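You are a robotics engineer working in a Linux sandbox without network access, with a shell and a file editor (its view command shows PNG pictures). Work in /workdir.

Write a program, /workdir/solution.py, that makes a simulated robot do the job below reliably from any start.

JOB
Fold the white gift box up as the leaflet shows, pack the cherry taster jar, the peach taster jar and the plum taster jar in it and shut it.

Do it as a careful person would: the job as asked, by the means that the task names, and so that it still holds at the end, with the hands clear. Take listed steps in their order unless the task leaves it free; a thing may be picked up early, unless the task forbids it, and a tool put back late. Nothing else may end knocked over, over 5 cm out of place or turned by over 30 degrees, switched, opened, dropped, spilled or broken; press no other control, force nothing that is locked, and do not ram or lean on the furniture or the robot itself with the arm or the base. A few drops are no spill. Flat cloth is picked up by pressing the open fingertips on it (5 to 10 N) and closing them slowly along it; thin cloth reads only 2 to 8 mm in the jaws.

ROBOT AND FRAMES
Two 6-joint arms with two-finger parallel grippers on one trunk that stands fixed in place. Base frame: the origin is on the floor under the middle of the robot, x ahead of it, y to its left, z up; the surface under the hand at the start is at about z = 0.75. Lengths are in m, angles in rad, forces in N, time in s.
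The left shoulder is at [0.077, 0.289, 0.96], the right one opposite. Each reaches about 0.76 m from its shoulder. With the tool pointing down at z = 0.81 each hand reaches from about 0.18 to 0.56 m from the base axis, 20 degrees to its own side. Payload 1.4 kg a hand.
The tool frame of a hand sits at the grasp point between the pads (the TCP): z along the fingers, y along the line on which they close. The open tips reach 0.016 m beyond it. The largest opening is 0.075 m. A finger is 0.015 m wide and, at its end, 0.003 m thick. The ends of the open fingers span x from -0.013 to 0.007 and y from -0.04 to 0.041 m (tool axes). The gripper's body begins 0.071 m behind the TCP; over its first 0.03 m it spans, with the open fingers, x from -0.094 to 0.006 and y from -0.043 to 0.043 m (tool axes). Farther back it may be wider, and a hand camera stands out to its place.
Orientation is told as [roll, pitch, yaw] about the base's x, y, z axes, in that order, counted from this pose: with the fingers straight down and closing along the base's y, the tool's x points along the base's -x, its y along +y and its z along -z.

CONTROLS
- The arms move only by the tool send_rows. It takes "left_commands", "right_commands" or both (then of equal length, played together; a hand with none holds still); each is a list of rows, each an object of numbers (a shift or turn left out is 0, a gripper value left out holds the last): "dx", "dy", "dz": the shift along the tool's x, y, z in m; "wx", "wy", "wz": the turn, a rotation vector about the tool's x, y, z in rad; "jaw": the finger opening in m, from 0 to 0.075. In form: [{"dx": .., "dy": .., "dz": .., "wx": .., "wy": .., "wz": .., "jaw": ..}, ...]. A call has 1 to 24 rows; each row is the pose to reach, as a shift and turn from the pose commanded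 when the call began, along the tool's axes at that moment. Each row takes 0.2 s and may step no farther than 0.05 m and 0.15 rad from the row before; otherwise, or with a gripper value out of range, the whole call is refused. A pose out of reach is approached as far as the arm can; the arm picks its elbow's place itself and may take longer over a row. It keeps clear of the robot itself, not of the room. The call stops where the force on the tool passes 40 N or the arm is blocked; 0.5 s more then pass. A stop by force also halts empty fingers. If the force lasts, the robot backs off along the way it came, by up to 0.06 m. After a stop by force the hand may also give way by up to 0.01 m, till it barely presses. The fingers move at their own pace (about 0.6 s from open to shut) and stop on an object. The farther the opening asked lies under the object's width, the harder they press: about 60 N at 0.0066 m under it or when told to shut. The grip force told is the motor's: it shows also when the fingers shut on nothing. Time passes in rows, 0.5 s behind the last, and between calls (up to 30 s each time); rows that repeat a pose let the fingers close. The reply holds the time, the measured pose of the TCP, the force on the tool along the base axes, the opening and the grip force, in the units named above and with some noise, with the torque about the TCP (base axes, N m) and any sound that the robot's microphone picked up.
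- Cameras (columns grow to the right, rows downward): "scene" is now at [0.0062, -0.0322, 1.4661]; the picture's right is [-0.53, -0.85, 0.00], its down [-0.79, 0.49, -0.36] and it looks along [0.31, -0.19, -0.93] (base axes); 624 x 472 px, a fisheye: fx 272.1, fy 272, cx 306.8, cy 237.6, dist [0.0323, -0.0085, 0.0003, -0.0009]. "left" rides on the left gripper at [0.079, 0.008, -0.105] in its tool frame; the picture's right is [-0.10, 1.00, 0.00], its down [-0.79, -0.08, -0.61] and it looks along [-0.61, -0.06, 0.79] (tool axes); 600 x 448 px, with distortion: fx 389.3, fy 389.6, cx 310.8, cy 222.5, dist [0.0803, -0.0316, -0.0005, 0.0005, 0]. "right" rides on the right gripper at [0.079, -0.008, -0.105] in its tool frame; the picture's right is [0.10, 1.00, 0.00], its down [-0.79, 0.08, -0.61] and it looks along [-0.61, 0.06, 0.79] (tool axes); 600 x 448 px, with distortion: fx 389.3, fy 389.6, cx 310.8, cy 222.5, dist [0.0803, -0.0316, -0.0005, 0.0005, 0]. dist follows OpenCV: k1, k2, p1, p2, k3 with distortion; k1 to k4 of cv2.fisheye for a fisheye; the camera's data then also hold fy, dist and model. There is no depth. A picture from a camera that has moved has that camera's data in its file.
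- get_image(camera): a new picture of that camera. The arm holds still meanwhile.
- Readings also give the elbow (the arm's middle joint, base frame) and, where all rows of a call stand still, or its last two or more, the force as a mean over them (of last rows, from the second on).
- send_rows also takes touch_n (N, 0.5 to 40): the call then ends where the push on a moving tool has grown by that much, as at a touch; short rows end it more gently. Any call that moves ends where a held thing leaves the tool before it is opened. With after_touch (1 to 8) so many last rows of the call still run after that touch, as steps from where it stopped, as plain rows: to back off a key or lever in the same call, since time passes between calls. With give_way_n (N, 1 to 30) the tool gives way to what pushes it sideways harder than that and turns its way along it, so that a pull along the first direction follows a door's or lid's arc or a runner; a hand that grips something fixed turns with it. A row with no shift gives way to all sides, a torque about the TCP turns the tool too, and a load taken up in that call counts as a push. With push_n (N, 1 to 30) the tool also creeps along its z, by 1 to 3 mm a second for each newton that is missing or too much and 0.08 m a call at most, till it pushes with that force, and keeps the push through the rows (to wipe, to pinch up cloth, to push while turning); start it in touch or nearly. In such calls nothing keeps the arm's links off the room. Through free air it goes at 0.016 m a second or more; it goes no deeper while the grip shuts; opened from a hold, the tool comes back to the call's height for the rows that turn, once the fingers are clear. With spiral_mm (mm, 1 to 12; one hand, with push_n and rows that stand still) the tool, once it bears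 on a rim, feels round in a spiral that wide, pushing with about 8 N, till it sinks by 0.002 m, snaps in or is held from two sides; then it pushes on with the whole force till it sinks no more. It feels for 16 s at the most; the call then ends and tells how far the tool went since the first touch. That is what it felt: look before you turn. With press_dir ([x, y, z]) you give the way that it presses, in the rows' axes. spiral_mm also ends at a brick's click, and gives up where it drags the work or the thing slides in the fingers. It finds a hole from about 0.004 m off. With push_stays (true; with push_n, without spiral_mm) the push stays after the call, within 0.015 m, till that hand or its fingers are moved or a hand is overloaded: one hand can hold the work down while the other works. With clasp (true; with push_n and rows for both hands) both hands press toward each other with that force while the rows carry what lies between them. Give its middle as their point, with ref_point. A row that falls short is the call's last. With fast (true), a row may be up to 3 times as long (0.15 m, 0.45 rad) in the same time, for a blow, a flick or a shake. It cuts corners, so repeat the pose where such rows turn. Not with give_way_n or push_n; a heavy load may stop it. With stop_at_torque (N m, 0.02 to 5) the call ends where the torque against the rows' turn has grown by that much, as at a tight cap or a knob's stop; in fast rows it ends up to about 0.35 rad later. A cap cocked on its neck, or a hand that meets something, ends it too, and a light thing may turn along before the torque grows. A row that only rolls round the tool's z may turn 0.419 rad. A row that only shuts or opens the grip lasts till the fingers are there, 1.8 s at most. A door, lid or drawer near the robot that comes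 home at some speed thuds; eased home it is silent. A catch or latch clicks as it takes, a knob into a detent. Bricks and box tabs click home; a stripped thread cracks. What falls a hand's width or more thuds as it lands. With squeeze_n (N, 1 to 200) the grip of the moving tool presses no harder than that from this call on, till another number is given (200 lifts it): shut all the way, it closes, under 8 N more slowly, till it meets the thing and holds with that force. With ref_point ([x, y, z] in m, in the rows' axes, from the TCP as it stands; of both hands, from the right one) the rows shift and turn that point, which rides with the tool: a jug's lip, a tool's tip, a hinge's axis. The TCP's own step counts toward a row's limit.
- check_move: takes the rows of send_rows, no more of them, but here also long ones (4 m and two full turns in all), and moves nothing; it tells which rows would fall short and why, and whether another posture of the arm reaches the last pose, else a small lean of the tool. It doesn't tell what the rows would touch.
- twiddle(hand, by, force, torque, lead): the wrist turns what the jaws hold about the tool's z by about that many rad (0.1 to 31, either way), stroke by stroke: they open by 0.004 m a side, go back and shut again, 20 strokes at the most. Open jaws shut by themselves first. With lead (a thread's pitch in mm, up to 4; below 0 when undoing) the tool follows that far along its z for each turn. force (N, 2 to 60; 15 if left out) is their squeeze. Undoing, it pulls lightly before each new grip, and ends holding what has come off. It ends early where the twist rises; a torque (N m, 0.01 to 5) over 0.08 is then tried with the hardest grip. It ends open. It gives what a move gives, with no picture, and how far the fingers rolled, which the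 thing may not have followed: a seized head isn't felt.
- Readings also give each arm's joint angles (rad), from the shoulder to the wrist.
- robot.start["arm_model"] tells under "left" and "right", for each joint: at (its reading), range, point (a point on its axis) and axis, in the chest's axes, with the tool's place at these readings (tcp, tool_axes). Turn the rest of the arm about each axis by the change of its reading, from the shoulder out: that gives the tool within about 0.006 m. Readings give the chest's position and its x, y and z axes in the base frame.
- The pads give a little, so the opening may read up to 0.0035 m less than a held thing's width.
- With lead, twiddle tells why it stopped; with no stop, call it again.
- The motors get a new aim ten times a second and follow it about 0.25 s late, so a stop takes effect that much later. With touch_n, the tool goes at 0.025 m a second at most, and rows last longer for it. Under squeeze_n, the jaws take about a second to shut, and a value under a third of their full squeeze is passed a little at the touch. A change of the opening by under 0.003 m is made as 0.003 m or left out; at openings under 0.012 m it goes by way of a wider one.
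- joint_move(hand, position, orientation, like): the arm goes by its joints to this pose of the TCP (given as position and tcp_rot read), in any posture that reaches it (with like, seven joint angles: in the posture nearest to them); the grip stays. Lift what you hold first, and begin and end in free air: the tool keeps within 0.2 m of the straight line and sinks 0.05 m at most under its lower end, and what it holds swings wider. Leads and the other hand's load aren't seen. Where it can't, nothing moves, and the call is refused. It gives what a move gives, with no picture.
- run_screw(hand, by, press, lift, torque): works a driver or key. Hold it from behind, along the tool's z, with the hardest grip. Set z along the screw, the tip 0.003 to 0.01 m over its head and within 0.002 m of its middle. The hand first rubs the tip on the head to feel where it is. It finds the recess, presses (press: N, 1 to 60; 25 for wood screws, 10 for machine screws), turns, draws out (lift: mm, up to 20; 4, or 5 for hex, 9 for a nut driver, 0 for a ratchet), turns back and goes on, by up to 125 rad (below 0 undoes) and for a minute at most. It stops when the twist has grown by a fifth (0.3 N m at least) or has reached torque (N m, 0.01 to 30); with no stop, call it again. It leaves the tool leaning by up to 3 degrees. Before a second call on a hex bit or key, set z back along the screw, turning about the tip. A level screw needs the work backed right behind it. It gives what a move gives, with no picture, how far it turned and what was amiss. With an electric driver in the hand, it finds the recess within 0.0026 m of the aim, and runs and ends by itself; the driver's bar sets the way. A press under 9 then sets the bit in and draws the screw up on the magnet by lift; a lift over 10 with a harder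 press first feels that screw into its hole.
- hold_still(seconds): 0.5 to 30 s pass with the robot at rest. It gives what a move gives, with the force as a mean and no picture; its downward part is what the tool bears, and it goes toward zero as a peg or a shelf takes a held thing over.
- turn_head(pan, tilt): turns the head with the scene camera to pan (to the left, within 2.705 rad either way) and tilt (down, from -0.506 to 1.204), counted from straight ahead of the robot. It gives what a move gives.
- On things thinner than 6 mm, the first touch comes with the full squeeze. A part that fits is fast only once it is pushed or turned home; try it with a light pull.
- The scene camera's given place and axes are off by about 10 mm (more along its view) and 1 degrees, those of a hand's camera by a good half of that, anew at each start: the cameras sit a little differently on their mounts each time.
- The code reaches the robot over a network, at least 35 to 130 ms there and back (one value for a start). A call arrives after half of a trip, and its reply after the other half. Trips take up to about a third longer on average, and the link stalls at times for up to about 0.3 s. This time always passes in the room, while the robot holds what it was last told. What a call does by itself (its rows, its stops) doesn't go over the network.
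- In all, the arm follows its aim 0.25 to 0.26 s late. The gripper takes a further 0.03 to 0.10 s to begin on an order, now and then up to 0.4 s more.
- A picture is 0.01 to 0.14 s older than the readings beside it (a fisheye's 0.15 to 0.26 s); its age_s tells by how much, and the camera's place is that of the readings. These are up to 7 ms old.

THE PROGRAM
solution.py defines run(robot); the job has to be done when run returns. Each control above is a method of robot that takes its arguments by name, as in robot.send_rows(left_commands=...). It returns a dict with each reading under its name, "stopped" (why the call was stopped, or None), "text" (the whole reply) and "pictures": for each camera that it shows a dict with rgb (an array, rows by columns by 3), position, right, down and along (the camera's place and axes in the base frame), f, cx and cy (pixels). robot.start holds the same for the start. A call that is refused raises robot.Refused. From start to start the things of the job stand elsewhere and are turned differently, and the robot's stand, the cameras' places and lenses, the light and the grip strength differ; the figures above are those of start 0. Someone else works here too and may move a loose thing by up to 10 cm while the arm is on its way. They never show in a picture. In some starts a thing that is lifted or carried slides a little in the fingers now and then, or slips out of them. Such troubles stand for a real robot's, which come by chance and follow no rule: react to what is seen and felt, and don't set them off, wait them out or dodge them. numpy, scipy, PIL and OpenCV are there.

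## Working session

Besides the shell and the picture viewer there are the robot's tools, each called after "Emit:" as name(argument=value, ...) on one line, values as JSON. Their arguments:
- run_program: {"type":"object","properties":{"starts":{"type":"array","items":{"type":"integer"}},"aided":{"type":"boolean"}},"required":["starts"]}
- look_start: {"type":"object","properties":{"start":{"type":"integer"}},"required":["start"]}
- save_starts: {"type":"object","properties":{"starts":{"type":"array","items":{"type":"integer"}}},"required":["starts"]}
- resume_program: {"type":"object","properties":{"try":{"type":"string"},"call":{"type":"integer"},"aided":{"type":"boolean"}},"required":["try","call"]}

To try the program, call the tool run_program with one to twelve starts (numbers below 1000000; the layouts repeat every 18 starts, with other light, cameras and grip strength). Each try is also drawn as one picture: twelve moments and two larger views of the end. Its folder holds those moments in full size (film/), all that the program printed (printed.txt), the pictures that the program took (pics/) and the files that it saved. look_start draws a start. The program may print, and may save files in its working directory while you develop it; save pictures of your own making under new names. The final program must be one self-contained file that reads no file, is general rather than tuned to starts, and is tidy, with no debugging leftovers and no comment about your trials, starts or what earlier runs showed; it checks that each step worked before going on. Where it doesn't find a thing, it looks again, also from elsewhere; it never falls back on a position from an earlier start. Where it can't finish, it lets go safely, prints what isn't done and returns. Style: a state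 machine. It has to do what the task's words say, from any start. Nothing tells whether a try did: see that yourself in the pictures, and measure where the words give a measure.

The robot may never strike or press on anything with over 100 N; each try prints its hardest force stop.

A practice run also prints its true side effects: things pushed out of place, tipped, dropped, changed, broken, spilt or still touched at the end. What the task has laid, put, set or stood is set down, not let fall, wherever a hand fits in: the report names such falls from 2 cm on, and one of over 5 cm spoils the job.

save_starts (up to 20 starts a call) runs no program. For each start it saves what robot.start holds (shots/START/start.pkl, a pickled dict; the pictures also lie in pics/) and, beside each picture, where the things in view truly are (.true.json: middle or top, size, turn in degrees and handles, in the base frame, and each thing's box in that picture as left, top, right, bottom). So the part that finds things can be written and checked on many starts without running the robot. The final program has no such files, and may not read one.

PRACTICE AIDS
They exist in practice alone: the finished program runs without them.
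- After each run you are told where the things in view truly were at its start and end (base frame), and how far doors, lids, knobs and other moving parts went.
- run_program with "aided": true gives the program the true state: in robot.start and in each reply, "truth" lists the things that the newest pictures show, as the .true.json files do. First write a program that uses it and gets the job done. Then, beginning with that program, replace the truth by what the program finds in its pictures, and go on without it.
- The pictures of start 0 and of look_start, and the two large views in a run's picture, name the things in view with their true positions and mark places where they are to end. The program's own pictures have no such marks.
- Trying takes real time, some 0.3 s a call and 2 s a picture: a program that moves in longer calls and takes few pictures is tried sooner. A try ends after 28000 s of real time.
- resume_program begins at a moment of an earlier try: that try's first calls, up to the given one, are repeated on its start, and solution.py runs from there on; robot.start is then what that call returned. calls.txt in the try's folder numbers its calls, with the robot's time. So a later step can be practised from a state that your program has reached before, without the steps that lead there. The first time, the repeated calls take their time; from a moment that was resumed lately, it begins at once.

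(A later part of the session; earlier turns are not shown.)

```bash
cd /workdir; cat src/find.py src/plan.py src/rig.py
```

```text
# ---------------------------------------------------------------- finding things from above

def path_samples(corners, step=5 * MM):
    """Points along an anticlockwise path, and its outward normals."""
    points, normals = [], []
    for a, b in zip(np.array(corners[:-1], float), np.array(corners[1:], float)):
        t = np.arange(step / 2, norm(b - a), step) / norm(b - a)
        points += list(a + t[:, None] * (b - a))
        normals += [unit([b[1] - a[1], a[0] - b[0]])] * len(t)
    return np.array(points), np.array(normals)


def blank_outline():
    beside = np.c_[EDGE_POINT + 4 * MM * EDGE_NORMAL].T
    free = np.min([p.beyond(beside) for p in PANELS], 0) > 0
    return EDGE_POINT[free], EDGE_NORMAL[free]


TRAY = np.array([120, 260, 11]) * MM
LEAFLET = np.array([420, 200, 270]) * MM
BLANK_OUTLINE = blank_outline()
TRAY_OUTLINE = path_samples(TRAY[:2] / 2 * [(-1, -1), (1, -1), (1, 1), (-1, 1), (-1, -1)])
LEAFLET_FOOT = path_samples([(0.08, 0.23), (0, 0.21), (0, -0.21), (0.08, -0.23)])
TABLE_CORNER = path_samples([(0, 0.9), (0, 0), (0.55, 0)], 10 * MM)


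class Plan:
    """A picture laid out on a level, as if seen from straight above."""
    STEP = 4 * MM
    XS, YS = np.arange(0.05, 1.0, STEP), np.arange(-0.7, 0.8, STEP)

    def __init__(self, sight, height):
        self.grid = vec(self.XS[:, None], self.YS, TABLE + height)
        self.red, self.green, self.blue = np.log(np.moveaxis(sight.view.sample(self.grid, T=sight.T), -1, 0) + np.float32(8))
        self.clear = sight.view.sample(self.grid, 1 - sight.hidden, sight.T)

    def match(self, feature, contrast, outline, yaws, blur=1.0, allowed=lambda yaw: True):
        """The best place of an outline within which a feature is higher than outside, and the share that fits."""
        smooth = cv2.GaussianBlur(feature, (0, 0), blur)
        slope = np.array(np.gradient(smooth)) * 2.5 * blur
        slope *= self.clear / np.maximum(np.hypot(*slope), contrast)
        size = 2 * int(norm(outline[0]).max() / self.STEP) + 5
        best = -1, None
        for yaw in yaws:
            points, normals = (v @ turn(yaw * EZ)[:2, :2].T for v in outline)
            kernels = np.zeros((size, size, 2), np.float32)
            np.add.at(kernels, tuple((points / self.STEP + size // 2).round().astype(int).T), -normals / len(points))
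            score = sum(cv2.filter2D(slope[i], -1, kernels[..., i], borderType=cv2.BORDER_CONSTANT) for i in (0, 1))
            score *= allowed(yaw)
            i, j = np.unravel_index(score.argmax(), score.shape)
            if score[i, j] > best[0]:
                best = score[i, j], on_table(self.XS[i], self.YS[j], yaw)
        return best


def find_blank(sight):
    plan = Plan(sight, CARD)
    return plan.match(plan.blue, 0.15, BLANK_OUTLINE, np.arange(-180, 180, 2.5) * DEG, 1.3)


def find_tray(sight):
    plan = Plan(sight, TRAY[2])
    return plan.match(plan.red - plan.green, 0.25, TRAY_OUTLINE, np.arange(-90, 90, 2.5) * DEG)


def find_table(sight, *seats):
    """The near right corner of the table that some seats are on; the table lies along its x and y."""
    plan = Plan(sight, 0)
    plan.clear[plan.XS < 0.215] *= 0.3
    offsets = np.array([seat[:3, 3] - plan.grid for seat in seats])
    holds = lambda yaw: ((offsets @ turn(yaw * EZ))[..., :2] > 0.06).all((0, -1))
    return plan.match(plan.red - plan.blue, 0.25, TABLE_CORNER, np.arange(-60, 60, 1.5) * DEG, 2, holds)


def find_leaflet(sight, table):
    """The middle of the foot of the leaflet, which stands at the back of the table and leans along its x."""
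    plan = Plan(sight, 0)
    at_back = (abs(apply(inv(table), plan.grid)[..., :2] - [0.5, 0.6]) < [0.2, 0.3]).all(-1)
    return plan.match(plan.green - plan.red / 2, 0.1, LEAFLET_FOOT, heading(table) + np.arange(-30, 31, 1.5) * DEG, 1.3, lambda yaw: at_back)


JAR_RADIUS, JAR_HEIGHT = 21 * MM, 38 * MM
# How much darker than its white label each jar's lid is, in the logarithms of red, green and blue.
LIDS = {"cherry": (0.38, 1.22, 1.16), "peach": (-0.03, 0.35, 0.92), "plum": (0.76, 1.12, 0.68)}


def find_jar(sight, name, around, span):
    """The foot of the standing jar with this lid, within a span of a place on the level it stands on, and how clearly it shows."""
    step = max(MM, span / 130)
    axis = np.arange(-span, span, step)
    grid = around + vec(axis[:, None], axis, JAR_HEIGHT)
    colour = np.log(sight.view.sample(grid, T=sight.T) + np.float32(8))
    reach = int(JAR_RADIUS / step)
    clear = cv2.erode(sight.view.sample(grid, 1 - sight.hidden, sight.T), np.ones((reach, reach)), borderValue=0) > 0.5
    patch = vec(*np.ogrid[-reach:reach + 1, -reach:reach + 1]) * step / MM
    mean = lambda mask: cv2.filter2D(colour, -1, mask / np.float32(mask.sum()))
    tints = {kind: unit(tint).astype(np.float32) for kind, tint in dict(LIDS, grey=(1, 1, 1)).items()}
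    scores = dict.fromkeys(tints, np.float32(0))
    for yaw in np.arange(0, 180, 15) * DEG:
        along, across = np.moveaxis(patch @ turn(yaw * EZ)[:2, :2], -1, 0)
        label, lid = mean((abs(along) < 14.5) & (abs(across) < 6)), norm(patch) < 19
        darker = np.array([label - mean(lid & (s * across > 7) & (t * along > 0)) for s in (1, -1) for t in (1, -1)])
        for kind, tint in tints.items():
            depth = darker @ tint
            scores[kind] = np.maximum(scores[kind], (depth - 2.5 * norm(darker - depth[..., None] * tint)).mean(0) - 1.5 * depth.std(0))
    rival = cv2.dilate(np.max([scores[kind] for kind in tints if kind != name], 0), np.ones((reach, reach)))
    score = scores[name] * clear * (scores[name] > rival)
    i, j = np.unravel_index(score.argmax(), score.shape)
    return score[i, j], grid[i, j] - JAR_HEIGHT * EZ


# ---------------------------------------------------------------- room to move

# Balls (x, z or x, y, z, then radius) that fill a finger and the rest of a hand, in the tool frame.
FINGER = np.array([(-3.5, 13.5, 2), (3.5, 13.5, 2), (-10, 6, 2.5), (3.5, 6, 2.5), (-17, -3, 3), (-7, -3, 3), (3, -3, 3),
                   (-26, -13, 4), (-12, -13, 4), (2, -13, 4), (-37, -24, 6), (-18, -24, 6), (0, -24, 6),
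                   (-55, -38, 8), (-37, -38, 8), (-19, -38, 8), (-2, -38, 8),
                   (-88, -54, 12), (-67, -52, 12), (-45, -54, 12), (-23, -54, 12), (-2, -54, 12)]) * MM
BODY = np.array([(x, y, -76, 19) for x in (-80, -44, -8) for y in (-28, 0, 28)]
                + [(-44, 0, -110, 33), (-44, 0, -150, 34), (0, 0, -122, 9), (22, 0, -122, 9), (44, 0, -122, 9),
                   (84, 0, -112, 27)]) * MM
HAND = np.vstack([np.c_[FINGER[:, 0], s * FINGER[:, 2], FINGER[:, 1:]] for s in (1, -1)] + [BODY])
LOAD = np.array([0, 0, 11, 29]) * MM
OPENING = np.outer(np.repeat([0.5, -0.5, 0], [len(FINGER), len(FINGER), len(BODY)]), EY)
RADII = np.r_[HAND[:, 3], np.array([37, 40] + [42] * 10 + [45]) * MM].astype(np.float32)
DEPTH = np.r_[TIP[2] - HAND[:, 2], [0.2] * 4]
OUTER = len(DEPTH)
NEED = np.clip(2 * MM + 0.08 * DEPTH, 2 * MM, 14 * MM).astype(np.float32)
COARSE = np.flatnonzero((RADII > 7 * MM) | (RADII < 2.2 * MM))


def balls(arm, q, jaw, base=None):
    """The centres of the balls that fill an arm, from its fingertips back to its foot."""
    T, P, axes = arm.chain.forward(q)
    foot, shoulder, elbow, wrist, bend = np.moveaxis(P, -2, 0)[:5]
    back, steps = np.cross(unit(wrist - elbow), axes[..., 2, :]), np.linspace(0, 1, 5)
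    links = [2 * bend - apply(T, arm.chain.wrist), bend] + [wrist + t * (elbow - wrist + back * 50 * MM) for t in steps]
    links += [elbow + t * (shoulder - elbow) for t in steps] + [foot]
    hand = apply(T, HAND[:, :3] + np.asarray(jaw)[..., None, None] * OPENING)
    centres = np.concatenate([hand, np.stack(links, -2)], -2).astype(np.float32)
    return apply((arm.base() if base is None else base).astype(np.float32), centres)


def both_balls(arm, q, jaw, give=0):
    """An arm's balls as they truly lie and as the robot is told; both must keep clear of the other arm's."""
    return np.array([balls(arm, q, jaw), balls(arm, q - arm.bend(q) + give, jaw, np.eye(4))])


def standing(arm):
    return both_balls(arm, arm.q[None], arm.gap, arm.chain.inverse(arm.aim)[0] - arm.chain.inverse(arm.reading)[0])


class Slab:
    """An obstacle: a block that may lean along its x, or with a radius a round thing."""

    def __init__(self, x, y, yaw, length, width, top, radius=0.0, lean=0.0):
        self.seat, self.half, self.top, self.radius = on_table(x, y, yaw), np.array([length, width]) / 2, top, radius
        self.back = inv(self.seat).astype(np.float32)
        self.back[0] -= lean * self.back[2]

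    def distance(self, pts):
        """How far points (3 by n) are from the block."""
        d = self.back[:3, :3] @ pts + self.back[:3, 3:]
        outside = lambda d: np.sqrt((np.maximum(d, 0) ** 2).sum(0)) + np.minimum(d.max(0), 0)
        return outside(np.array([outside(abs(d[:2]) - self.half[:, None].astype(np.float32)) - self.radius, d[2] - self.top]))


ROBOT_BODY = [Slab(0, 0, 0, 0.32, 0.84, 0.15), Slab(0, 0, 0, 0.12, 0.12, 0.8)]


def columns(pts):
    return np.ascontiguousarray(pts.reshape(-1, 3).T, np.float32)


def gap_among(pts, obstacles):
    flat = columns(pts)
    return np.min([slab.distance(flat) for slab in obstacles] + [np.ones_like(flat[0])], 0).reshape(pts.shape[:-1])


# A room is a clearance in units of its need: 1 is the least that is comfortable.

def room_at(centres, box, seat, touched=(), depth=0):
    """The outer balls' room at the box; the fingers' ends may touch some panels."""
    local = apply(inv(seat).astype(np.float32), centres[:, :OUTER])
    gap = box.distance(columns(local), touched, np.tile(DEPTH < depth, len(local)))
    return (gap.reshape(-1, OUTER) - RADII[:OUTER]) / NEED


def room_around(centres, things):
    """The outer balls' room at things on the table and, true or told, at the robot's body."""
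    outer = centres[..., :OUTER, :]
    gap = np.minimum(gap_among(outer[0], things), gap_among(outer, ROBOT_BODY).min(0))
    return (gap - RADII[:OUTER]) / (NEED + 6 * MM)


def room_between(a, b):
    """The room of one arm's coarse balls from the other arm."""
    a, b, radii = a[..., COARSE, :], b[..., COARSE, :], RADII[COARSE]
    squares = -2 * a @ np.swapaxes(b, -1, -2)
    squares += (a * a).sum(-1)[..., None] + 1e-6
    squares += (b * b).sum(-1)[..., None, :]
    gaps = np.sqrt(squares, out=squares)
    gaps -= radii[:, None]
    return (gaps.min(-2).min(0) - radii) / (14 * MM)


def free_room(arm, q, jaw, other, box, things):
    """The rooms of an arm's postures among all that stands still."""
    centres = both_balls(arm, q, jaw)
    near = np.minimum(room_at(centres[0], box.local(), box.seat()), room_around(centres, things))
    trunk = (gap_among(centres[1, :, OUTER:], ROBOT_BODY[1:]) - RADII[OUTER:]) / (12 * MM)
    shoulder = (norm(centres[1, :, :len(HAND), None] - centres[1, :, None, -5:]).min(-1) - RADII[:len(HAND)] - RADII[-1]) / (12 * MM)
    rooms = [near, room_between(standing(other), centres), trunk, shoulder]
    if arm.laden:
        jar = apply(arm.tool_at(q), LOAD[:3])
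        gap = np.minimum(box.local().distance(columns(apply(inv(box.seat()), jar))), gap_among(jar, things))
        rooms.append((gap[:, None] - LOAD[3]) / (8 * MM))
    return np.hstack(rooms)


def lack(room):
    """Shortfalls for rooms: a mild one below 1.6 and a steep one below 0.8."""
    return np.concatenate([1.6 - room, 4 * (0.8 - room)], -1)


def cost_of(shortfalls):
    return (np.maximum(shortfalls, 0) ** 2).sum(-1)


def newton_step(value, slope, damping, least, most):
    """The bounded, damped step that does most for linearised shortfalls."""
    near = value > -0.3 * abs(slope).sum(1)
    value, slope = value[near], slope[near]
    step, held = np.zeros(len(least)), np.zeros(len(least), bool)
    for share in (1, 0.6, 0.6, 0.6, 0.5, 0.5):
        active = value + slope @ step > 0
        pull = slope[active].T @ (value + slope @ step)[active] + damping * step
        held = ((step <= least) & (pull > 0)) | ((step >= most) & (pull < 0))
        step = np.clip(step - share * np.linalg.solve(slope[active].T @ slope[active] + np.diag(damping + 1e9 * held), pull), least, most)
    return step


def descend(shortfalls, x, lo, hi, rounds):
    """Lower the cost from each row of x; every round goes on with only so many of the best."""
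    span = hi - lo
    probes = np.vstack([np.zeros(len(span)), np.diag(span)[span > 0] * 1e-3])
    tries = [dict(cost=np.inf, next=row, damping=1.0) for row in x]
    for count in rounds:
        tries = sorted(tries, key=lambda t: t["cost"])[:count]
        values = shortfalls(np.vstack([t["next"] + probes for t in tries])).reshape(len(tries), len(probes), -1)
        for t, value in zip(tries, values):
            cost = cost_of(value[0])
            t["damping"] *= 0.5 if cost < t["cost"] else 5
            if cost < t["cost"]:
                t.update(cost=cost, x=t["next"], value=value[0], slope=(value[1:] - value[0]).T / 1e-3)
            least, most = ((bound - t["x"])[span > 0] / span[span > 0] for bound in (lo, hi))
            step = newton_step(t["value"], t["slope"], t["damping"] * (20 * t["cost"] + 5), least, most)
            t["next"] = t["x"] + step @ probes[1:] / 1e-3
    best = min(tries, key=lambda t: t["cost"])
    return best["x"], best["cost"]


JOINT_WEIGHTS = np.array([2, 2, 2, 1, 1, 0.7])


def route(arm, goal, jaw, other, box, things):
    """Three legs that lead an arm through free air to a goal, with more room the farther from both ends; or None.

    The fingers change their opening on the middle leg.
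    """
    ends, gaps = np.array([arm.q, goal]), np.array([arm.gap, max(arm.gap, jaw), arm.gap if arm.laden else jaw])

    def judge(vias, count=10):
        stops = np.concatenate([np.tile(ends[0], (len(vias), 1, 1)), vias.reshape(-1, 2, 6), np.tile(goal, (len(vias), 1, 1))], 1)
        legs = np.diff(stops, axis=1)
        q = (stops[:, :-1, None] + np.linspace(0, 1, count + 1)[1:, None] * legs[:, :, None]).reshape(-1, 6)
        room = free_room(arm, q, np.tile(np.repeat(gaps, count), len(vias)), other, box, things)
        margin = np.minimum(0.06 * norm((q - ends[:, None]) * JOINT_WEIGHTS).min(0), 25 * MM)
        tight = np.c_[2 * lack(room), 0.3 * (4 - room), (margin[:, None] - (room[:, :OUTER] - 1) * NEED) / (8 * MM)].reshape(len(vias), -1)
        length = (legs * JOINT_WEIGHTS).reshape(len(vias), -1)
        return np.c_[tight, length, -length], tight.max(), room.min()

    lo, hi = np.tile(arm.chain.lo + 0.15, 2), np.tile(arm.chain.hi - 0.15, 2)
    least = min(0.4, free_room(arm, ends, gaps[::2], other, box, things).min() - 0.3)
    vias = straight = (np.array([[2, 1], [1, 2]]) @ ends).ravel() / 3
    for spread, tolerated in ((0.3, 0.3), (0.7, 2.5), (1.2, np.inf), (None, np.inf)):
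        _, tight, room = judge(vias[None], 40)
        if tight < tolerated and room > least:
            return np.vstack([vias.reshape(2, 6), goal])
        if spread:
            tries = np.clip(np.vstack([vias, straight + spread * RANDOM.normal(size=(40, 12))]), lo, hi)
            vias = descend(lambda x: judge(x)[0], tries[np.argsort(cost_of(judge(tries)[0]))], lo, hi, [3] * 2 + [1] * 5)[0]


def tool_turn(lean_x, lean_y, roll):
    """A tool rolled about the vertical, its fingers then swung toward x and y by these angles."""
    return turn(vec(lean_y, -lean_x, 0)) @ turn(vec(0, 0, roll)) @ DOWN


def placed(R, p, point=TIP):
    """The tool pose that has a point of the tool at p."""
    return pose(R, p - rotate(R, point))


def backed(T, distance):
    return shifted(T, -np.asarray(distance)[..., None] * T[..., :3, 2])


GAZE = unit([-0.42, 0, 0.91])


def viewpoints(arm, target, distance, count):
    """Random reachable postures whose camera has the target in the clear part of its picture."""
    R = tool_turn(*RANDOM.uniform(-1.1, 1.1, (2, count)), RANDOM.uniform(-np.pi, np.pi, count))
    q, leeway = arm.solve(placed(R, target, arm.mount[:3, 3] + GAZE * RANDOM.uniform(*distance, (count, 1))))
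    return q[leeway > 0.15]


# ---------------------------------------------------------------- the robot

class Rig:
    """Moves the arms along paths of true joint angles, and takes pictures."""

    def __init__(self, robot):
        self.robot = robot
        self.arms = [Arm(robot.start, side) for side in ("left", "right")]
        self.scene_error = np.zeros(6)
        self.reply, self.clicks = robot.start, 0

    def other(self, arm):
        return self.arms[arm is self.arms[0]]

    def take(self, reply):
        self.reply = reply
        self.clicks += "click" in reply["text"]
        for arm in self.arms:
            arm.read(reply)
        return reply

    def rows(self, ways, speed):
        """For each arm the aims of its joints and its opening in every row, along straight lines between given ones."""
        ways = {arm: np.vstack([arm.aims, way]) for arm, way in ways.items()}
        stops = np.arange(len(next(iter(ways.values()))))
        along = lambda way, t: np.stack([np.interp(t, stops, k) for k in way.T], -1)
        t, steps = np.linspace(0, stops[-1], 16 * stops[-1] + 1), []
        for arm, way in ways.items():
            fine = along(way, t)
            T = arm.chain.forward(fine[:, :6])[0]
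            steps += [norm(np.diff(T[:, :3, 3], axis=0)) / (0.2 * speed),
                      norm(rotvec(T[1:, :3, :3] @ np.swapaxes(T[:-1, :3, :3], 1, 2))) / min(0.13, 1.2 * speed),
                      np.abs(np.diff(fine[:, :6], axis=0)).max(1) / 0.16, np.abs(np.diff(fine[:, 6])) / 0.02]
        count = np.r_[0, np.cumsum(np.max(steps, 0) + 1e-6)]
        t = np.interp(np.linspace(0, count[-1], int(count[-1]) + 2)[1:], count, t)
        return {arm: along(way, t) for arm, way in ways.items()}

    def send(self, paths, options):
        """One call's worth of rows; gives how many were done before a stop or one that fell short, else None."""
        commands, poses = {}, {}
        for arm, path in paths.items():
            poses[arm] = np.array([arm.aim, *arm.chain.forward(path[:24, :6])[0]])
            commands[arm.side + "_commands"] = rows = []
            for D, jaw in zip(inv(arm.aim) @ poses[arm][1:], path[:, 6]):
                rows.append(dict(zip(("dx", "dy", "dz", "wx", "wy", "wz"), map(float, np.r_[D[:3, 3], rotvec(D[:3, :3])]))))
                if abs(jaw - arm.jaw) > 4 * MM or (jaw == path[-1, 6] and jaw != arm.jaw):
                    rows[-1]["jaw"] = arm.jaw = float(np.clip(jaw, 0, WIDE))
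            arm.aim = poses[arm][-1]
        reply = self.take(self.robot.send_rows(**commands, **options))
        if reply["stopped"]:
            row = re.search(r"stopped in row (\d+)", reply["text"])
            done = int(row[1]) - 1 if row else len(rows) - 1
            for arm in self.arms:
                arm.aim = arm.reading
            for arm, path in paths.items():
                arm.jaw = path[done, 6]
            return done
        short = re.search(r"out of reach.*?row (\d+).*?short by ([\d.]+) m and ([\d.]+) rad", reply["text"])
        if short:
            for arm in paths:
                last, missed = poses[arm][int(short[1]) - 1:][:2]
                step = difference(missed, last)
                lost = (float(short[2]) + 0.1 * float(short[3])) / (norm(step[3:]) + 0.1 * norm(step[:3]) + 1e-9)
                arm.aim, arm.astray = nudged(last, max(1 - lost, 0) * step), True
            return int(short[1]) - 1

    def follow(self, ways, speed, rest=0, persist=0, **options):
        """Play aims of the joints; so many times go on although something slid out from between the fingers."""
        idle = {arm: arm.aims[None] for arm in self.arms if arm not in ways}
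        paths = {arm: np.vstack([path] + [path[-1]] * rest) for arm, path in self.rows(ways, speed).items()}
        for first in range(0, len(next(iter(paths.values()))), 24):
            done = self.send({arm: path[first:] for arm, path in paths.items()}, options)
            if done is not None:
                slid = "left the tool" in str(self.reply["stopped"])
                if slid and idle:
                    self.send(self.rows(idle, speed), {})
                rest_of_way = {arm: path[first + done:] for arm, path in paths.items()}
                return bool(slid and persist) and self.follow(rest_of_way, speed, rest, persist - 1, **options)
        return True

    def move_together(self, motions, speed=0.18, dwell=0, exact=False, **options):
        """Take arms through true joint angles, leaning on the soft joints so that the fingertips exert given loads."""
        ways = {arm: np.c_[qs - arm.bend(qs) + arm.give(qs, loads) + arm.trim, np.broadcast_to(jaws, len(qs))]
                for arm, (qs, jaws, loads) in motions.items()}
        done = self.follow(ways, speed, **options)
        if done and dwell:
            self.take(self.robot.hold_still(seconds=dwell))
        for arm in motions if done and exact else ():
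            self.home_in(arm, motions[arm][0][-1])
        return done

    def home_in(self, arm, q):
        """Add to an arm's aims what friction keeps its joints short of some angles."""
        miss = lambda: norm(apply(arm.tool_at(q), TIP) - apply(arm.tool, TIP))
        for _ in range(3):
            if 1.5 * MM < miss() < 14 * MM:
                arm.trim = arm.trim + q - arm.q
                self.move(arm, q, rest=1)
        if miss() > 8 * MM:
            raise Trouble("the %s hand meets something" % arm.side)

    def settle(self, arm):
        """In free air, tell an arm its pose anew if a row has fallen short."""
        if arm.astray:
            T, angles = arm.reading, self.reply[arm.side + "_joint angles"]
            turned = Rotation.from_matrix(T[:3, :3] @ DOWN).as_euler("xyz")
            try:
                self.take(self.robot.joint_move(hand=arm.side, position=T[:3, 3].tolist(), orientation=turned.tolist(), like=list(angles)))
                arm.aim, arm.astray = T, False
            except self.robot.Refused:
                pass

    def move(self, arm, qs, jaws=None, **options):
        return self.move_together({arm: (np.atleast_2d(qs), arm.jaw if jaws is None else jaws, np.zeros(6))}, **options)

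    def sight(self, arm=None):
        """A picture from a hand's camera, or from the scene camera, with the camera's true pose."""
        name = arm.side if arm else "scene"
        self.picture = self.robot.get_image(camera=name)
        view = View(self.picture["pictures"][name])
        T = arm.camera(view.T) if arm else nudged(view.T, self.scene_error)
        return Sight(view, T, np.vstack([np.c_[balls(a, a.q, a.gap), RADII] for a in self.arms]))
```

```bash
cd /workdir; cat src/step.py src/jobs.py src/cal.py
```

```text
# ---------------------------------------------------------------- planning a step for one or two hands

class Key:
    """A pose of a hand in the frame of the box's seat, for many candidate plans at once.

    Keys are played by stage; those of two hands in the same stage are played together.
    """

    def __init__(self, stage, T, jaw, box, force=np.zeros(3), touched=(), depth=30 * MM, torque=np.zeros(3), gap=None,
                 speed=0.1, rest=0, **options):
        self.stage, self.T, self.jaw, self.box, self.touched, self.depth = stage, T, jaw, box, touched, depth
        self.force, self.torque = (np.broadcast_to(v, T.shape[:-2] + (3,)) for v in (force, torque))
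        self.gap, self.fixed = np.broadcast_to(jaw if gap is None else gap, T.shape[:-2]), False
        self.pace = dict(speed=speed, rest=rest, **options)

    def load(self, seat):
        return np.concatenate([rotate(seat, self.force), rotate(seat, self.torque)], -1)


def moments(all_keys):
    """The keys in their order; each moment tells for the hands that move which of their keys they go to."""
    order = []
    for stage in sorted({key.stage for keys in all_keys for key in keys}):
        lists = [[(hand, i) for i, key in enumerate(keys) if key.stage == stage] for hand, keys in enumerate(all_keys)]
        order += [dict(pairs) for pairs in zip(*filter(None, lists))]
    return order


class Job:
    """What the hands do in one step, the holding hand first, and the search for the details of their motions.

    A plan is a row of numbers: those of each motion, then the x, y and yaw of the box's seat.
    """

    def __init__(self, cell, *motions):
        self.cell, self.motions = cell, motions
        self.lo, self.hi = np.array([b for m in motions for b in m.bounds], float).T
        self.cuts = np.cumsum([len(m.bounds) for m in motions])

    def keys(self, x):
        """The keys of one plan, or without repetitions those of many."""
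        all_keys = [m.keys(*part) for m, part in zip(self.motions, np.split(x.T, self.cuts))]
        if x.ndim > 1:
            all_keys = [list(dict.fromkeys(keys)) for keys in all_keys]
        for key in all_keys[-1]:
            if key.fixed:
                key.T = inv(on_table(*x.T[-3:])) @ key.T
        return all_keys

    def reach(self, arm, seats, keys):
        """An arm's joint angles at its keys, how far they give there, and the room that is left to its limits."""
        T, load = seats @ np.array([key.T for key in keys]), np.array([key.load(seats) for key in keys])
        q, leeway = arm.solve(T)
        levers = arm.levers(q)
        give = (levers * load[..., None, :]).sum(-1) / STIFFNESS
        lag, tips = norm((levers[..., :3] * give[..., None]).sum(-2)), apply(T, TIP)
        borne = np.where(tips[..., 2] < TABLE + 10 * MM, self.cell.inside_table(tips) / (8 * MM), 9)
        jumps = abs(np.diff(q, axis=0)).max(2) * np.array([[a.fixed == b.fixed] for a, b in zip(keys, keys[1:])])
        return q, give, np.vstack([leeway / 0.07, arm.leeway(q + give) / 0.07, (78 * MM - lag) / (7 * MM), borne, (1.3 - jumps) / 0.25]).T

    def rooms(self, arms, x):
        """All the room that plans leave, and what else speaks against them."""
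        seats, all_keys = on_table(*x[:, -3:].T), self.keys(x)
        rooms, centres, now, seen = [], [], {}, set()
        for arm, keys in zip(arms, all_keys):
            q, give, room = self.reach(arm, seats, keys)
            centres.append(both_balls(arm, q, np.array([key.gap for key in keys]), give))
            rooms += [room, room_around(centres[-1], self.cell.things).min(0)]
        for moment in moments(all_keys):
            for hand, i in moment.items():
                now[hand] = all_keys[hand][i], centres[hand][:, i]
            box = all_keys[hand][i].box or box
            for key, at in now.values():
                if (id(key.T), key.gap.flat[0], id(box)) not in seen:
                    rooms.append(room_at(at[0], box, seats, key.touched, key.depth))
                    seen.add((id(key.T), key.gap.flat[0], id(box)))
            if len(now) == 2:
                rooms.append(room_between(now[0][1], now[1][1]))
        flaws = self.motions[0].strain(*all_keys)
        for m, part in zip(self.motions, np.split(x.T, self.cuts)):
            flaws = flaws + m.flaws(*part)
            rooms += [np.transpose([room]) for room in m.rooms(*part)]
        return np.hstack(rooms), np.transpose(flaws)

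    def shortfalls(self, arms, x, lo, hi):
        rooms, flaws = self.rooms(arms, x)
        flaws = np.c_[flaws, (2 * (2 * x - lo - hi) / (hi - lo + 1e-6))[:, -3:]]
        return np.c_[lack(rooms), flaws, -flaws, self.cell.seat_lack(on_table(*x[:, -3:].T))]

    def guesses(self, arms, lo, hi, count):
        """Random plans that are within easy reach: for each of some seats the best few of many draws for each hand."""
        seats = RANDOM.uniform(lo[-3:], hi[-3:], (400, 3))
        seats = seats[np.argsort(cost_of(self.cell.seat_lack(on_table(*seats.T))))[:40]]
        x = RANDOM.uniform(lo, hi, (1600, len(lo)))
        x[:, -3:] = np.repeat(seats, 40, 0)
        parts, total = [], 0
        for arm, keys, part in zip(arms, self.keys(x), np.split(x, self.cuts, 1)):
            cost = cost_of(lack(self.reach(arm, on_table(*x[:, -3:].T), keys)[2])).reshape(40, 40)
            best = (np.argsort(cost)[:, :5] + 40 * np.arange(40)[:, None]).ravel()
            parts.append(part[best])
            total = total + cost.ravel()[best]
        x = np.hstack(parts + [np.repeat(seats, 5, 0)])[np.argsort(total)[:100]]
        return x[np.argsort(cost_of(self.shortfalls(arms, x, lo, hi)))[:count]]

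    def search(self, arms, place, span, rounds, first=None):
        """A plan for these arms, with the box's seat within a span of a place."""
        lo, hi = np.r_[self.lo, place - span], np.r_[self.hi, place + span]
        x = self.guesses(arms, lo, hi, rounds[0]) if first is None else [np.clip(first, lo, hi)]
        return Choice(self, arms, *descend(lambda x: self.shortfalls(arms, x, lo, hi), x, lo, hi, rounds))

    def best(self, places=None, span=np.zeros(3), effort=2):
        """Search at each place with each arm in each part; search again while the best plan is cramped; then polish it."""
        rounds, arms = [5] * 3 + [3] * 3 + [1] * 3, self.cell.arms
        orders = [order for order in (arms, arms[::-1]) if all(arm.laden == m.laden for arm, m in zip(order, self.motions))]
        trials = [(order, np.array(place), span) for order in orders for place in places or [place_of(self.cell.box.seat())]]
        if not trials:
            raise Trouble("no hand is free")
        found = [self.search(*trial, rounds) for trial in trials]
        for _ in range(effort):
            first = cheapest(*found)
            for i in np.argsort([choice.cost for choice in found])[:2]:
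                if first.room < 1 and found[i].cost < 4 * first.cost + 50:
                    found[i] = cheapest(found[i], self.search(*trials[i], rounds))
        i = np.argmin([choice.cost for choice in found])
        return self.search(*trials[i], [1] * 8, found[i].x)

    def brought_here(self, choice):
        """A plan for another seat, fitted to where the box is."""
        return self.search(choice.arms, place_of(self.cell.box.seat()), np.zeros(3), [1] * 10, choice.x)


def cheapest(*choices):
    return min(choices, key=lambda choice: choice.cost)


class Choice:
    """A job with its details settled."""

    def __init__(self, job, arms, x, cost):
        self.job, self.arms, self.x, self.cost = job, arms, x, cost
        self.room = job.rooms(arms, x[None])[0].min()
        self.seat, self.keys = on_table(*x[-3:]), job.keys(x)
        self.good = self.room > 0.5 and cost < 40


LID_PARTS = ("lid", "tuck") + WINGS
ALONG_WALL = (-80, 80)


def pry_job(box):
    return Press(box, "back", ALONG_WALL, (60, 100), vec(0, -3, -21)), Pry(box, 10.5)


def pried(box):
    """The flat box as it will lie after prying."""
    lifted = box.folded({"back": 9}).flat("back")
    return lifted.at(box.seat() @ lifted.T)


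def raise_front_job(box):
    return (Press(box, "floor", ALONG_WALL, (-25, 10), vec(0, -2, -21)),
            Sweep(box, "front", [ALONG_WALL, (-105, -98)], [ALONG_WALL, (-102, -98)], 70, early=True))


def raise_back_job(box):
    return (Press(box, "floor", ALONG_WALL, (-30, 20), -20 * EZ),
            Sweep(box, "back", [(-100, 100), (170, 258)], [(-75, 75), (140, 250)], 110, touched=LID_PARTS))


def crease_back_job(box):
    stops = []
    for back, lid, along, down in ((80, 2, 0.7, 3), (105, 2, 1.3, 5), (130, 2, 0.8, 7.5), (153, -3, 0.3, 10), (125, 0, 0.5, 3), (90, 2, 0, 1)):
        state = box.flat().folded({"back": back, "lid": lid})
        stops.append((state, vec(0, -along, -down), state.spot("lid", 0, 126, 0), 12 * (down == 10)))
    return (Pinch(box, LID_PARTS, (-110, 110), (180, 210), (-np.pi, 0), stops),)


def crease_front_job(box):
    return (Press(box, "floor", ALONG_WALL, (12, 32), vec(0, -3.5, -21)),
            Sweep(box, "front", [ALONG_WALL, (-105, -98)], [ALONG_WALL, (-99, -94)], 168, 2.2))


def ear_job(box, wall, side):
    return Press(box, "floor", ALONG_WALL, (-35, 35), -20 * EZ), Stroke(box, (wall + " ear", side), 160)


def pinch_front(box, states, downs, xs=(-72, 72)):
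    stops = [(state, -down * EZ, None, 0) for state, down in zip(states, downs)]
    return (Pinch(box, ("front",), xs, (-92, -80), (0.6, np.pi - 0.6), stops),)


def pinch_side(box, side, states):
    behind = tuple((name, side) for name in ("top", "inner", "front ear", "back ear"))
    ways = np.pi * (side > 0) + np.sort(side * np.array([0.2, -0.8]))
    stops = [(state, -0.5 * EZ, None, 0) for state in states]
    return (Pinch(box, (("outer", side),), sorted((side * 138, side * 144)), (-38, -15), ways, stops, behind=behind),)


def move_jobs(box, stops):
    """Ways to take the box through some seats: a flat one is dragged, a limp one lifted, a stiff one slid."""
    flat = box.flat()
    if box["back"] < 35:
        return [(Drag(box, stops), Drag(box, stops))]
    if min(box["outer", 1], box["outer", -1]) > 80:
        states = [flat.at(stop) for stop in stops]
        return [pinch_front(box, states, [0.5] * len(stops)), pinch_side(box, 1, states), pinch_side(box, -1, states)]
    states = [flat.at(raised(stop, 28 * MM)) for stop in stops]
    if box["front"] < 60:
        states = [(state, 0 * EZ, None, 0) for state in states] + [(flat.at(stops[-1]), -EZ, None, 0)]
        return [(Pinch(box, LID_PARTS, (-110, 110), (150, 250), (-np.pi, 0), states),)]
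    states += [flat.at(stops[-1]).folded({"front": a}) for a in (90, 86)]
    return [pinch_front(box, states, [0] * len(stops) + [1.5, 1.5])]


def tilt_job(box, side):
    outer = ("outer", side)
    angles = list(np.linspace(box[outer], 62, 4)[1:]) + [30]
    states = [box.folded({outer: a, "front": 86}).flat(outer) for a in angles] + [box.folded({outer: 30, "front": a}).flat() for a in (90, 86)]
    return pinch_front(box, states, [3.5, 4, 4.5, 1, 1, 1], sorted((side * 25, side * 72)))


def roll_job(box, side):
    held = lambda back, lid: box.flat().folded({"back": back, "lid": lid})
    stops = [(held(88, 8), vec(0, -0.5, -2), None, 0), (held(90, -3), vec(0, -2.2, -14), None, 0)]
    return Pinch(box, LID_PARTS, sorted((-side * 80, side * 10)), (135, 197), (-np.pi, 0), stops, holds=True), Roll(held(90, -8), side)


def press_side(box, side, force, ys=(-30, 30)):
    return Press(box, ("top", side), (side * 158.5,) * 2, ys, -force * EZ, lying=False)


def wing_job(box, side):
    wing, flat = ("wing", side), box.flat()
    stops = [(flat.folded({wing: a}), -1.5 * EZ, None, 10 * (a > 110)) for a in (40, 80, 115, 70) if a > min(box[wing], 65)]
    ways = sorted((-np.pi / 2, -np.pi / 2 - side * 1.9))
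    return press_side(box, -side, 12), Pinch(box, (wing,), sorted((side * 102, side * 122)), (150, 185), ways, stops)


def tuck_job(box, most=72):
    stops = []
    for lid, tuck in ((13, 20), (16, 45), (16, most), (7, 0.6 * most)):
        state = box.flat().folded({"lid": lid, "tuck": tuck})
        stops += [(state, -3 * (lid > 10) * EZ, None, 10 * (tuck == most))] * int(tuck > min(box["tuck"], 40))
    return (Pinch(box, ("tuck",), (-68, 68), (228, 254), (-np.pi, 0), stops),)


def crimp_tuck_job(box):
    return (Crimp(box, "tuck"),)


def crimp_wing_job(box, side):
    return press_side(box, -side, 19, (-15, 15)), Crimp(box, ("wing", side), 152 if box["wing", side] < 76 else 160)


def shut_job(box):
    return (Shut(box),)


# ---------------------------------------------------------------- calibration against the flat blank

FINGERTIPS = lambda gap: np.array([[5.7 * MM, s * (gap / 2 + 1.8 * MM), 15.1 * MM] for s in (1, -1)])


def find_fingertip(grey, guess):
    """The pixel of a dark finger's point against a brighter ground, or None."""
    u, v = guess.round().astype(int)
    crop = cv2.resize(grey[v - 32:v + 40, u - 40:u + 40], None, fx=4, fy=4, interpolation=cv2.INTER_CUBIC)
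    dark = crop < (np.percentile(crop, 3) + np.percentile(crop, 70)) / 2
    label, stats = cv2.connectedComponentsWithStats(dark.astype(np.uint8))[1:3]
    k = 1 + stats[1:, cv2.CC_STAT_AREA].argmax()
    top = stats[k, cv2.CC_STAT_TOP]
    row = np.flatnonzero(label[min(top + 20, len(label) - 1)] == k)
    if top == 0 or not 30 < len(row) < 75:
        return None
    return np.array([row.mean() + 0.5, top]) / 4 - 0.5 + [u - 40, v - 32]


class Survey:
    """Pictures of the flat blank from both hands, and the arm errors and blank's place that explain them."""

    def __init__(self, arms, box):
        self.arms, self.guess = arms, place_of(box.T)
        self.place = self.guess
        self.shots = {arm: [] for arm in arms}
        self.tips = {}

    @property
    def box(self):
        return Box(on_table(*self.place))

    def add(self, arm, sight):
        """Measure a camera's pose against the blank; tells whether the blank was found."""
        box, fixed = self.box, (np.zeros(6), np.zeros(len(PANELS)))
        wide = len(self.shots[arm]) < 3
        result = fit(box, [sight], *fixed, [np.repeat([0.06, 0.012], 3)], (40, 24, 12, 6, 3) if wide else (16, 8, 4))
        sight.T = result.cameras[0]
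        result = fit(box, [sight], *fixed, [np.repeat([0.1, 0.03], 3)], (3, 2))
        if result.share < 0.65 or result.found.sum() < 45:
            return False
        weight = np.linalg.cholesky(np.linalg.inv(result.cov[-6:, -6:] + np.diag(np.repeat([0.0015, 0.0005], 3) ** 2))).T
        self.shots[arm].append((sight.view, inv(box.T) @ result.cameras[0], weight))
        return True

    def add_fingertips(self, arm):
        views = [shot[0] for shot in self.shots[arm]]
        grey = np.max([view.rgb.mean(2) for view in views], 0).astype(np.float32)
        found = [find_fingertip(grey, guess) for guess in views[0].project(FINGERTIPS(arm.gap), arm.mount)]
        if all(px is not None for px in found):
            self.tips[arm] = views[0], FINGERTIPS(arm.gap), np.array(found)

    def adopt(self, x):
        self.place = x[:3]
        for arm, error in zip(self.arms, x[3:].reshape(2, -1)):
            arm.error = error

    def misfit(self, x):
        self.adopt(x)
        parts = [(self.place - self.guess) / [0.015, 0.015, 0.03]]
        for arm in self.arms:
            parts.append((arm.error - Arm.USUAL) / Arm.SPREAD)
            if self.shots[arm]:
                views, relative, weights = zip(*self.shots[arm])
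                seen, told = on_table(*self.place) @ np.array(relative), arm.camera(np.array([view.T for view in views]))
                gaps = np.c_[rotvec(seen[:, :3, :3] @ inv(told)[:, :3, :3]), seen[:, :3, 3] - told[:, :3, 3]]
                parts.append((np.array(weights) @ gaps[:, :, None]).ravel())
            if arm in self.tips:
                view, points, pixels = self.tips[arm]
                parts.append((view.project(points, arm.mount) - pixels).ravel() / 0.5)
        return np.concatenate(parts)

    def solve(self):
        """Update the arms' errors and the blank's place."""
        x = np.r_[self.place, self.arms[0].error, self.arms[1].error]
        scale = np.r_[0.01, 0.01, 0.01, Arm.SPREAD, Arm.SPREAD]
        self.adopt(least_squares(self.misfit, x, x_scale=scale, loss="soft_l1", f_scale=2.5, max_nfev=8).x)
```

```bash
cd /workdir; cat src/cell.py; cat exp/e46.py; grep -n "push\|picture\|on_level" src/dbg.py src/trace.py tools/*.py | head -30
```

```text
# ---------------------------------------------------------------- the robot at its table

class Cell:
    """The robot at its table, and what it knows of the things there."""

    def __init__(self, robot):
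        self.rig = Rig(robot)
        self.arms = self.rig.arms
        self.box = Box(on_table(0.4, 0.15, 0))
        self.table = self.tray = self.leaflet = self.wanted = None
        self.jars, self.barred, self.palettes = {}, [], {arm: Palette() for arm in self.arms + [None]}

    @property
    def waiting_jars(self):
        return [Slab(*foot[:2], 0, 0, 0, foot[2] - TABLE + JAR_HEIGHT, JAR_RADIUS) for name, foot in self.jars.items() if name != self.wanted]

    @property
    def things(self):
        """What the hands and the box must keep clear of."""
        return [thing for thing in (self.tray, self.leaflet) if thing] + self.waiting_jars

    def inside_table(self, pts):
        """How far inside the table's near and right edges points lie."""
        return rotate(inv(self.table), pts - self.table[:3, 3])[..., :2].min(-1)

    def bare(self, pts):
        """Which points at the table's level are sure to be on the table and before the leaflet."""
        before_leaflet = apply(self.leaflet.back, pts)[:, 0] < -self.leaflet.half[0] - 0.01
        return (self.inside_table(pts) > 0.01) & before_leaflet & (norm(pts[:, :2]) < 0.9)

    def seat_room(self, seats):
        """The room that the box would have on some seats, from other things and from the table's edge."""
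        pts = apply(seats, self.box.local().rim())
        return np.concatenate([gap_among(pts, ROBOT_BODY + self.things) / (15 * MM), self.inside_table(pts[..., :4, :]) / (20 * MM)], -1)

    def seat_lack(self, seats):
        """What speaks against seats for the box: their distance, their lack of room, and that no way led to one like them."""
        away = lambda seat: np.c_[seats[:, :2, 3] - seat[:2, 3], 0.22 * (seats[:, :2, 0] - seat[:2, 0])]
        far, barred = away(self.box.seat()) / 0.15, [7 - norm(away(seat)) / (10 * MM) for seat in self.barred]
        return np.column_stack([far, -far, lack(self.seat_room(seats)), *barred])

    def path_to(self, goal):
        """Places, close behind one another, that lead the box to a seat and round what lies between."""
        start = place_of(self.box.seat())
        way = np.r_[goal[:2, 3] - start[:2], wrap(heading(goal) - start[2])]
        detours = vec(*np.mgrid[-10:11, -10:11] * 15 * MM, 0).reshape(-1, 3)
        places = start + np.linspace(0, 1, 25)[:, None, None] * way + detours
        bends, totals = (norm(detours[:, None] - detours) / (10 * MM)) ** 2, [1e9 * norm(detours)]
        for options in places[1:]:
            cost = 3 * cost_of(lack(self.seat_room(on_table(*options.T)))) + (norm(detours) / (30 * MM)) ** 2
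            totals.append((totals[-1] + bends).min(1) + cost)
        chosen = [norm(detours).argmin()]
        for total in totals[-2::-1]:
            chosen.insert(0, (total + bends[chosen[0]]).argmin())
        return places[np.arange(len(places)), chosen]

    def plan_move(self, goal):
        """A plan that takes the box to a seat, or as far toward it as the hands can at once; or None."""
        seat, path = self.box.seat(), self.path_to(goal)
        spin = abs(path[-1, 2] - path[0, 2])
        for share in np.array([1, 0.5, 0.25]) / max(1, spin / (1.0 if self.box["back"] < 35 else 2.2)):
            stops = path[np.linspace(0, share * (len(path) - 1), 4 + int(share * spin)).round().astype(int)]
            passed = stops[:-1] + np.linspace(0, 1, 8)[:, None, None] * np.diff(stops, axis=0)
            gaps = gap_among(apply(on_table(*passed.reshape(-1, 3).T), self.box.local().rim()), self.waiting_jars).min(1)
            if gaps.min() > min(8 * MM, gaps[0] - 2 * MM):
                for motions in move_jobs(self.box, list(inv(seat) @ on_table(*stops.T))):
                    choice = Job(self, *motions).best()
                    if choice.room > (0.15 if self.barred else 0.4):
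                        return choice

    # Moving

    def travel(self, arm, goal, jaw=None, keep_other=True):
        """Bring an arm to joint angles through free air."""
        jaw, arm.trim = arm.jaw if jaw is None else jaw, np.zeros(6)
        for _ in range(3):
            self.rig.settle(arm)
            if abs(arm.aims[:6] + arm.bend(goal) - goal).max() < 1e-3 and arm.jaw == jaw:
                return
            way = route(arm, goal, jaw, self.rig.other(arm), self.box, self.things)
            if way is None and not keep_other:
                self.park(self.rig.other(arm))
                return self.travel(arm, goal, jaw)
            if way is None:
                raise Trouble("no free way for the %s arm" % arm.side)
            self.rig.move(arm, way, [arm.jaw, jaw, jaw])
            if abs(arm.q - goal).max() < 0.04:
                return
            arm.astray = True
        raise Trouble("the %s arm is held up" % arm.side)

    def upper_first(self):
        return sorted(self.arms, key=lambda arm: -arm.tool[2, 3])

    def park(self, *arms):
        for arm in arms:
            side = np.sign(arm.chain.point[0, 1])
            self.travel(arm, arm.solve(pose(turn(side * 0.6 * EZ) @ DOWN, [0.25, side * 0.43, TABLE + 0.24]))[0])

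    def back_out(self, arm, jaw):
        """Let go where the hand is, and draw it back along its fingers as far as the arm reaches."""
        q, leeway = arm.solve(backed(arm.tool, np.linspace(0, 70 * MM, 8)))
        jaw, arm.trim = 0 if arm.laden else max(jaw, arm.gap), np.zeros(6)
        self.rig.move(arm, arm.q, jaw, rest=3)
        self.rig.move(arm, q[:max(1, int(np.cumprod(leeway > 0).sum()))], jaw, speed=0.08)

    def joints(self, choice):
        return [arm.solve(self.box.seat() @ np.array([key.T for key in keys]))[0] for arm, keys in zip(choice.arms, choice.keys)]

    def approach(self, choice):
        """Bring the hand that begins a plan to its first key; gives its arm."""
        joints, (first, second) = self.joints(choice), choice.arms
        if len(joints) == 1 or room_between(both_balls(first, joints[0], WIDE), standing(second)).min() < 1.5:
            self.park(second)
        hand = min(moments(choice.keys)[0])
        self.travel(choice.arms[hand], joints[hand][0], choice.keys[hand][0].jaw, keep_other=False)
        return choice.arms[hand]

    def perform(self, choice):
        """Play a plan's keys; after a stop the hands let go and back out."""
        seat, joints, begun = self.box.seat(), self.joints(choice), []

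        def manner(moment):
            hand, i = min(moment.items())
            pace = choice.keys[hand][i].pace
            return list(moment), pace, i == 0, i * bool(pace["rest"])

        try:
            for (hands, pace, arriving, _), group in groupby(moments(choice.keys), manner):
                group, motions = list(group), {}
                for hand in hands:
                    arm, steps = choice.arms[hand], [moment[hand] for moment in group]
                    keys = [choice.keys[hand][i] for i in steps]
                    if arriving:
                        self.travel(arm, joints[hand][0], keys[0].jaw)
                        begun.append(hand)
                    else:
                        motions[arm] = joints[hand][steps], [key.jaw for key in keys], np.array([key.load(seat) for key in keys])
                if motions and not self.rig.move_together(motions, **pace) and self.rig.reply["stopped"]:
                    raise Trouble("a move was stopped: %s" % self.rig.reply["stopped"])
                if keys[-1].box:
                    self.box = keys[-1].box.at(seat @ keys[-1].box.T)
        except Trouble:
            for hand in sorted(begun, reverse=True):
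                self.back_out(choice.arms[hand], choice.keys[hand][-1].jaw)
            raise

    # Looking

    def clear_postures(self, arm, targets, distance):
        """Postures in free air from which a hand's camera points at one of some targets."""
        q = viewpoints(arm, targets, distance, len(targets))
        side = np.sign(arm.chain.point[0, 1]) * (balls(arm, q, arm.jaw)[:, :OUTER, 1] - targets[:, 1].mean())
        q = q[np.argsort(side.min(1) < -0.05, kind="stable")[:max(30, min(200, (side.min(1) > -0.05).sum()))]]
        q = q[free_room(arm, q, arm.jaw, self.rig.other(arm), self.box, self.things).min(1) > 4]
        return q[np.argsort(norm((q - arm.q) * JOINT_WEIGHTS) + RANDOM.random(len(q)))]

    def viewpoint(self, arm, names, states):
        """A posture from which a hand's camera shows much of the box in some states, and of some panels above all; or None."""
        targets = self.box.spot("floor", 0, 15, 30) + 0.02 * RANDOM.normal(size=(4000, 3))
        q = self.clear_postures(arm, targets, (0.28, 0.38))[:40]
        fingers = Sight(arm.lens, arm.tool @ arm.mount, np.c_[balls(arm, arm.q, arm.gap), RADII])
        weights = np.array([3 if p.name in names else 0.5 for p in PANELS])
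        edges = lambda box, q: np.bincount(edge_rows(box.at(self.box.T), fingers, arm.tool_at(q) @ arm.mount)[0], minlength=len(PANELS))
        return max(q, key=lambda q: sum(weights @ np.sqrt(edges(box, q)) for box in states), default=None)

    def shapes(self, arms):
        """Pictures from some hands and from the head, ready for finding the box."""
        return [Shape(self.rig.sight(arm), self.bare, self.palettes[arm]) for arm in arms + [None]]

    def glance(self, names, states):
        """Bring the free hands to where they see the box well, and take pictures."""
        looking = []
        for arm in self.upper_first():
            goal = None if arm.laden else self.viewpoint(arm, names, states)
            if goal is None:
                self.park(arm)
            else:
                self.travel(arm, goal, keep_other=bool(looking))
                looking.append(arm)
        return self.shapes(looking)

    def level_at(self, p):
        """The point under p on the table, on the tray or on the box's floor."""
        within = lambda seat, half: (abs(apply(inv(seat), p)[:2]) < half).all()
        height = 4 * MM * within(self.tray.seat, self.tray.half) or CARD * within(self.box.seat(), [0.09, 0.05])
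        return np.r_[p[:2], TABLE + height]

    def survey_table(self):
        """Find the blank, the tray, the table's edges, the leaflet and the jars with the scene camera; gives the blank's seat."""
        def sure(what, least, share, seat):
            if share < least:
                raise Trouble("the %s isn't in view" % what)
            return seat

        self.park(*self.arms[::-1])
        sight = self.rig.sight()
        blank, tray = sure("blank", 0.5, *find_blank(sight)), sure("tray", 0.5, *find_tray(sight))
        self.table = sure("table", 0.3, *find_table(sight, blank, tray))
        foot = sure("leaflet", 0.5, *find_leaflet(sight, self.table))
        self.tray = Slab(*tray[:2, 3], heading(tray), *TRAY[:2], TRAY[2])
        self.leaflet = Slab(*apply(foot, [LEAFLET[1] / 2, 0, 0])[:2], heading(foot), *LEAFLET[[1, 0, 2]], lean=0.42)
        self.jars = {name: find_jar(sight, name, self.level_at(tray[:3, 3]), 0.16)[1] for name in LIDS}
        return blank

    def calibrate(self):
        """Learn the arms' and cameras' errors from pictures of the flat blank."""
        survey = Survey(self.arms, self.box)
        for arm in self.arms:
            arm.error = Arm.USUAL.copy()
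            target = apply(self.box.T, RANDOM.uniform([-0.1, -0.03, 0], [0.1, 0.12, 0], (5000, 3)))
            q = viewpoints(arm, target, (0.24, 0.33), len(target))
            q = q[free_room(arm, q, WIDE, self.rig.other(arm), self.box, self.things).min(1) > 4]
            if len(q) < 14:
                raise Trouble("the %s camera can't be brought over the blank" % arm.side)
            chosen = [q[norm(q - np.median(q, 0)).argmin()]]
            while len(chosen) < 14:
                chosen.append(q[norm((q[:, None] - chosen) * JOINT_WEIGHTS).min(1).argmax()])
            for goal in chosen:
                self.travel(arm, goal, WIDE)
                sight = self.rig.sight(arm)
                if survey.add(arm, sight):
                    Shape(sight, self.bare, self.palettes[arm]).teach(survey.box)
                    if len(survey.shots[arm]) in (1, 3):
                        survey.solve()
                if len(survey.shots[arm]) == 9:
                    break
            if len(survey.shots[arm]) < 5:
                raise Trouble("the %s camera doesn't find the blank" % arm.side)
            survey.solve()
            survey.add_fingertips(arm)
            self.park(arm)
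        survey.solve()
        sight = self.rig.sight()
        if apart(find_blank(sight)[1], self.box.T) > 15 * MM:
            raise Trouble("the blank was moved while it was measured")
        self.box = survey.box
        result = fit(self.box, [sight], np.zeros(6), np.zeros(len(PANELS)), [np.repeat([0.02, 0.015], 3)], (12, 8, 4, 3, 2))
        self.rig.scene_error, sight.T = difference(result.cameras[0], sight.view.T), result.cameras[0]
        Shape(sight, self.bare, self.palettes[None]).teach(self.box)
def run(robot):
    Traced(Counted(robot)).run()
src/dbg.py:49:        s = '%s %d,%d,%d F %d,%d,%d g%d' % (arm.side[0], *np.round(apply(Bi @ arm.tool, TIP) * 1000), *np.round(Bi[:3, :3] @ arm.push()), round(arm.gap * 1000))
src/dbg.py:74:    start['pictures'] = {k: dict(v, rgb=np.zeros(v['rgb'].shape[:2]+(0,), np.uint8)) for k, v in c.rig.robot.start['pictures'].items()}
tools/fake.py:1:# kinematic stand-in for the robot: follows rows exactly, no pictures
tools/t1.py:4:    st=start(s); v=View(st['pictures']['scene']); S=3
```

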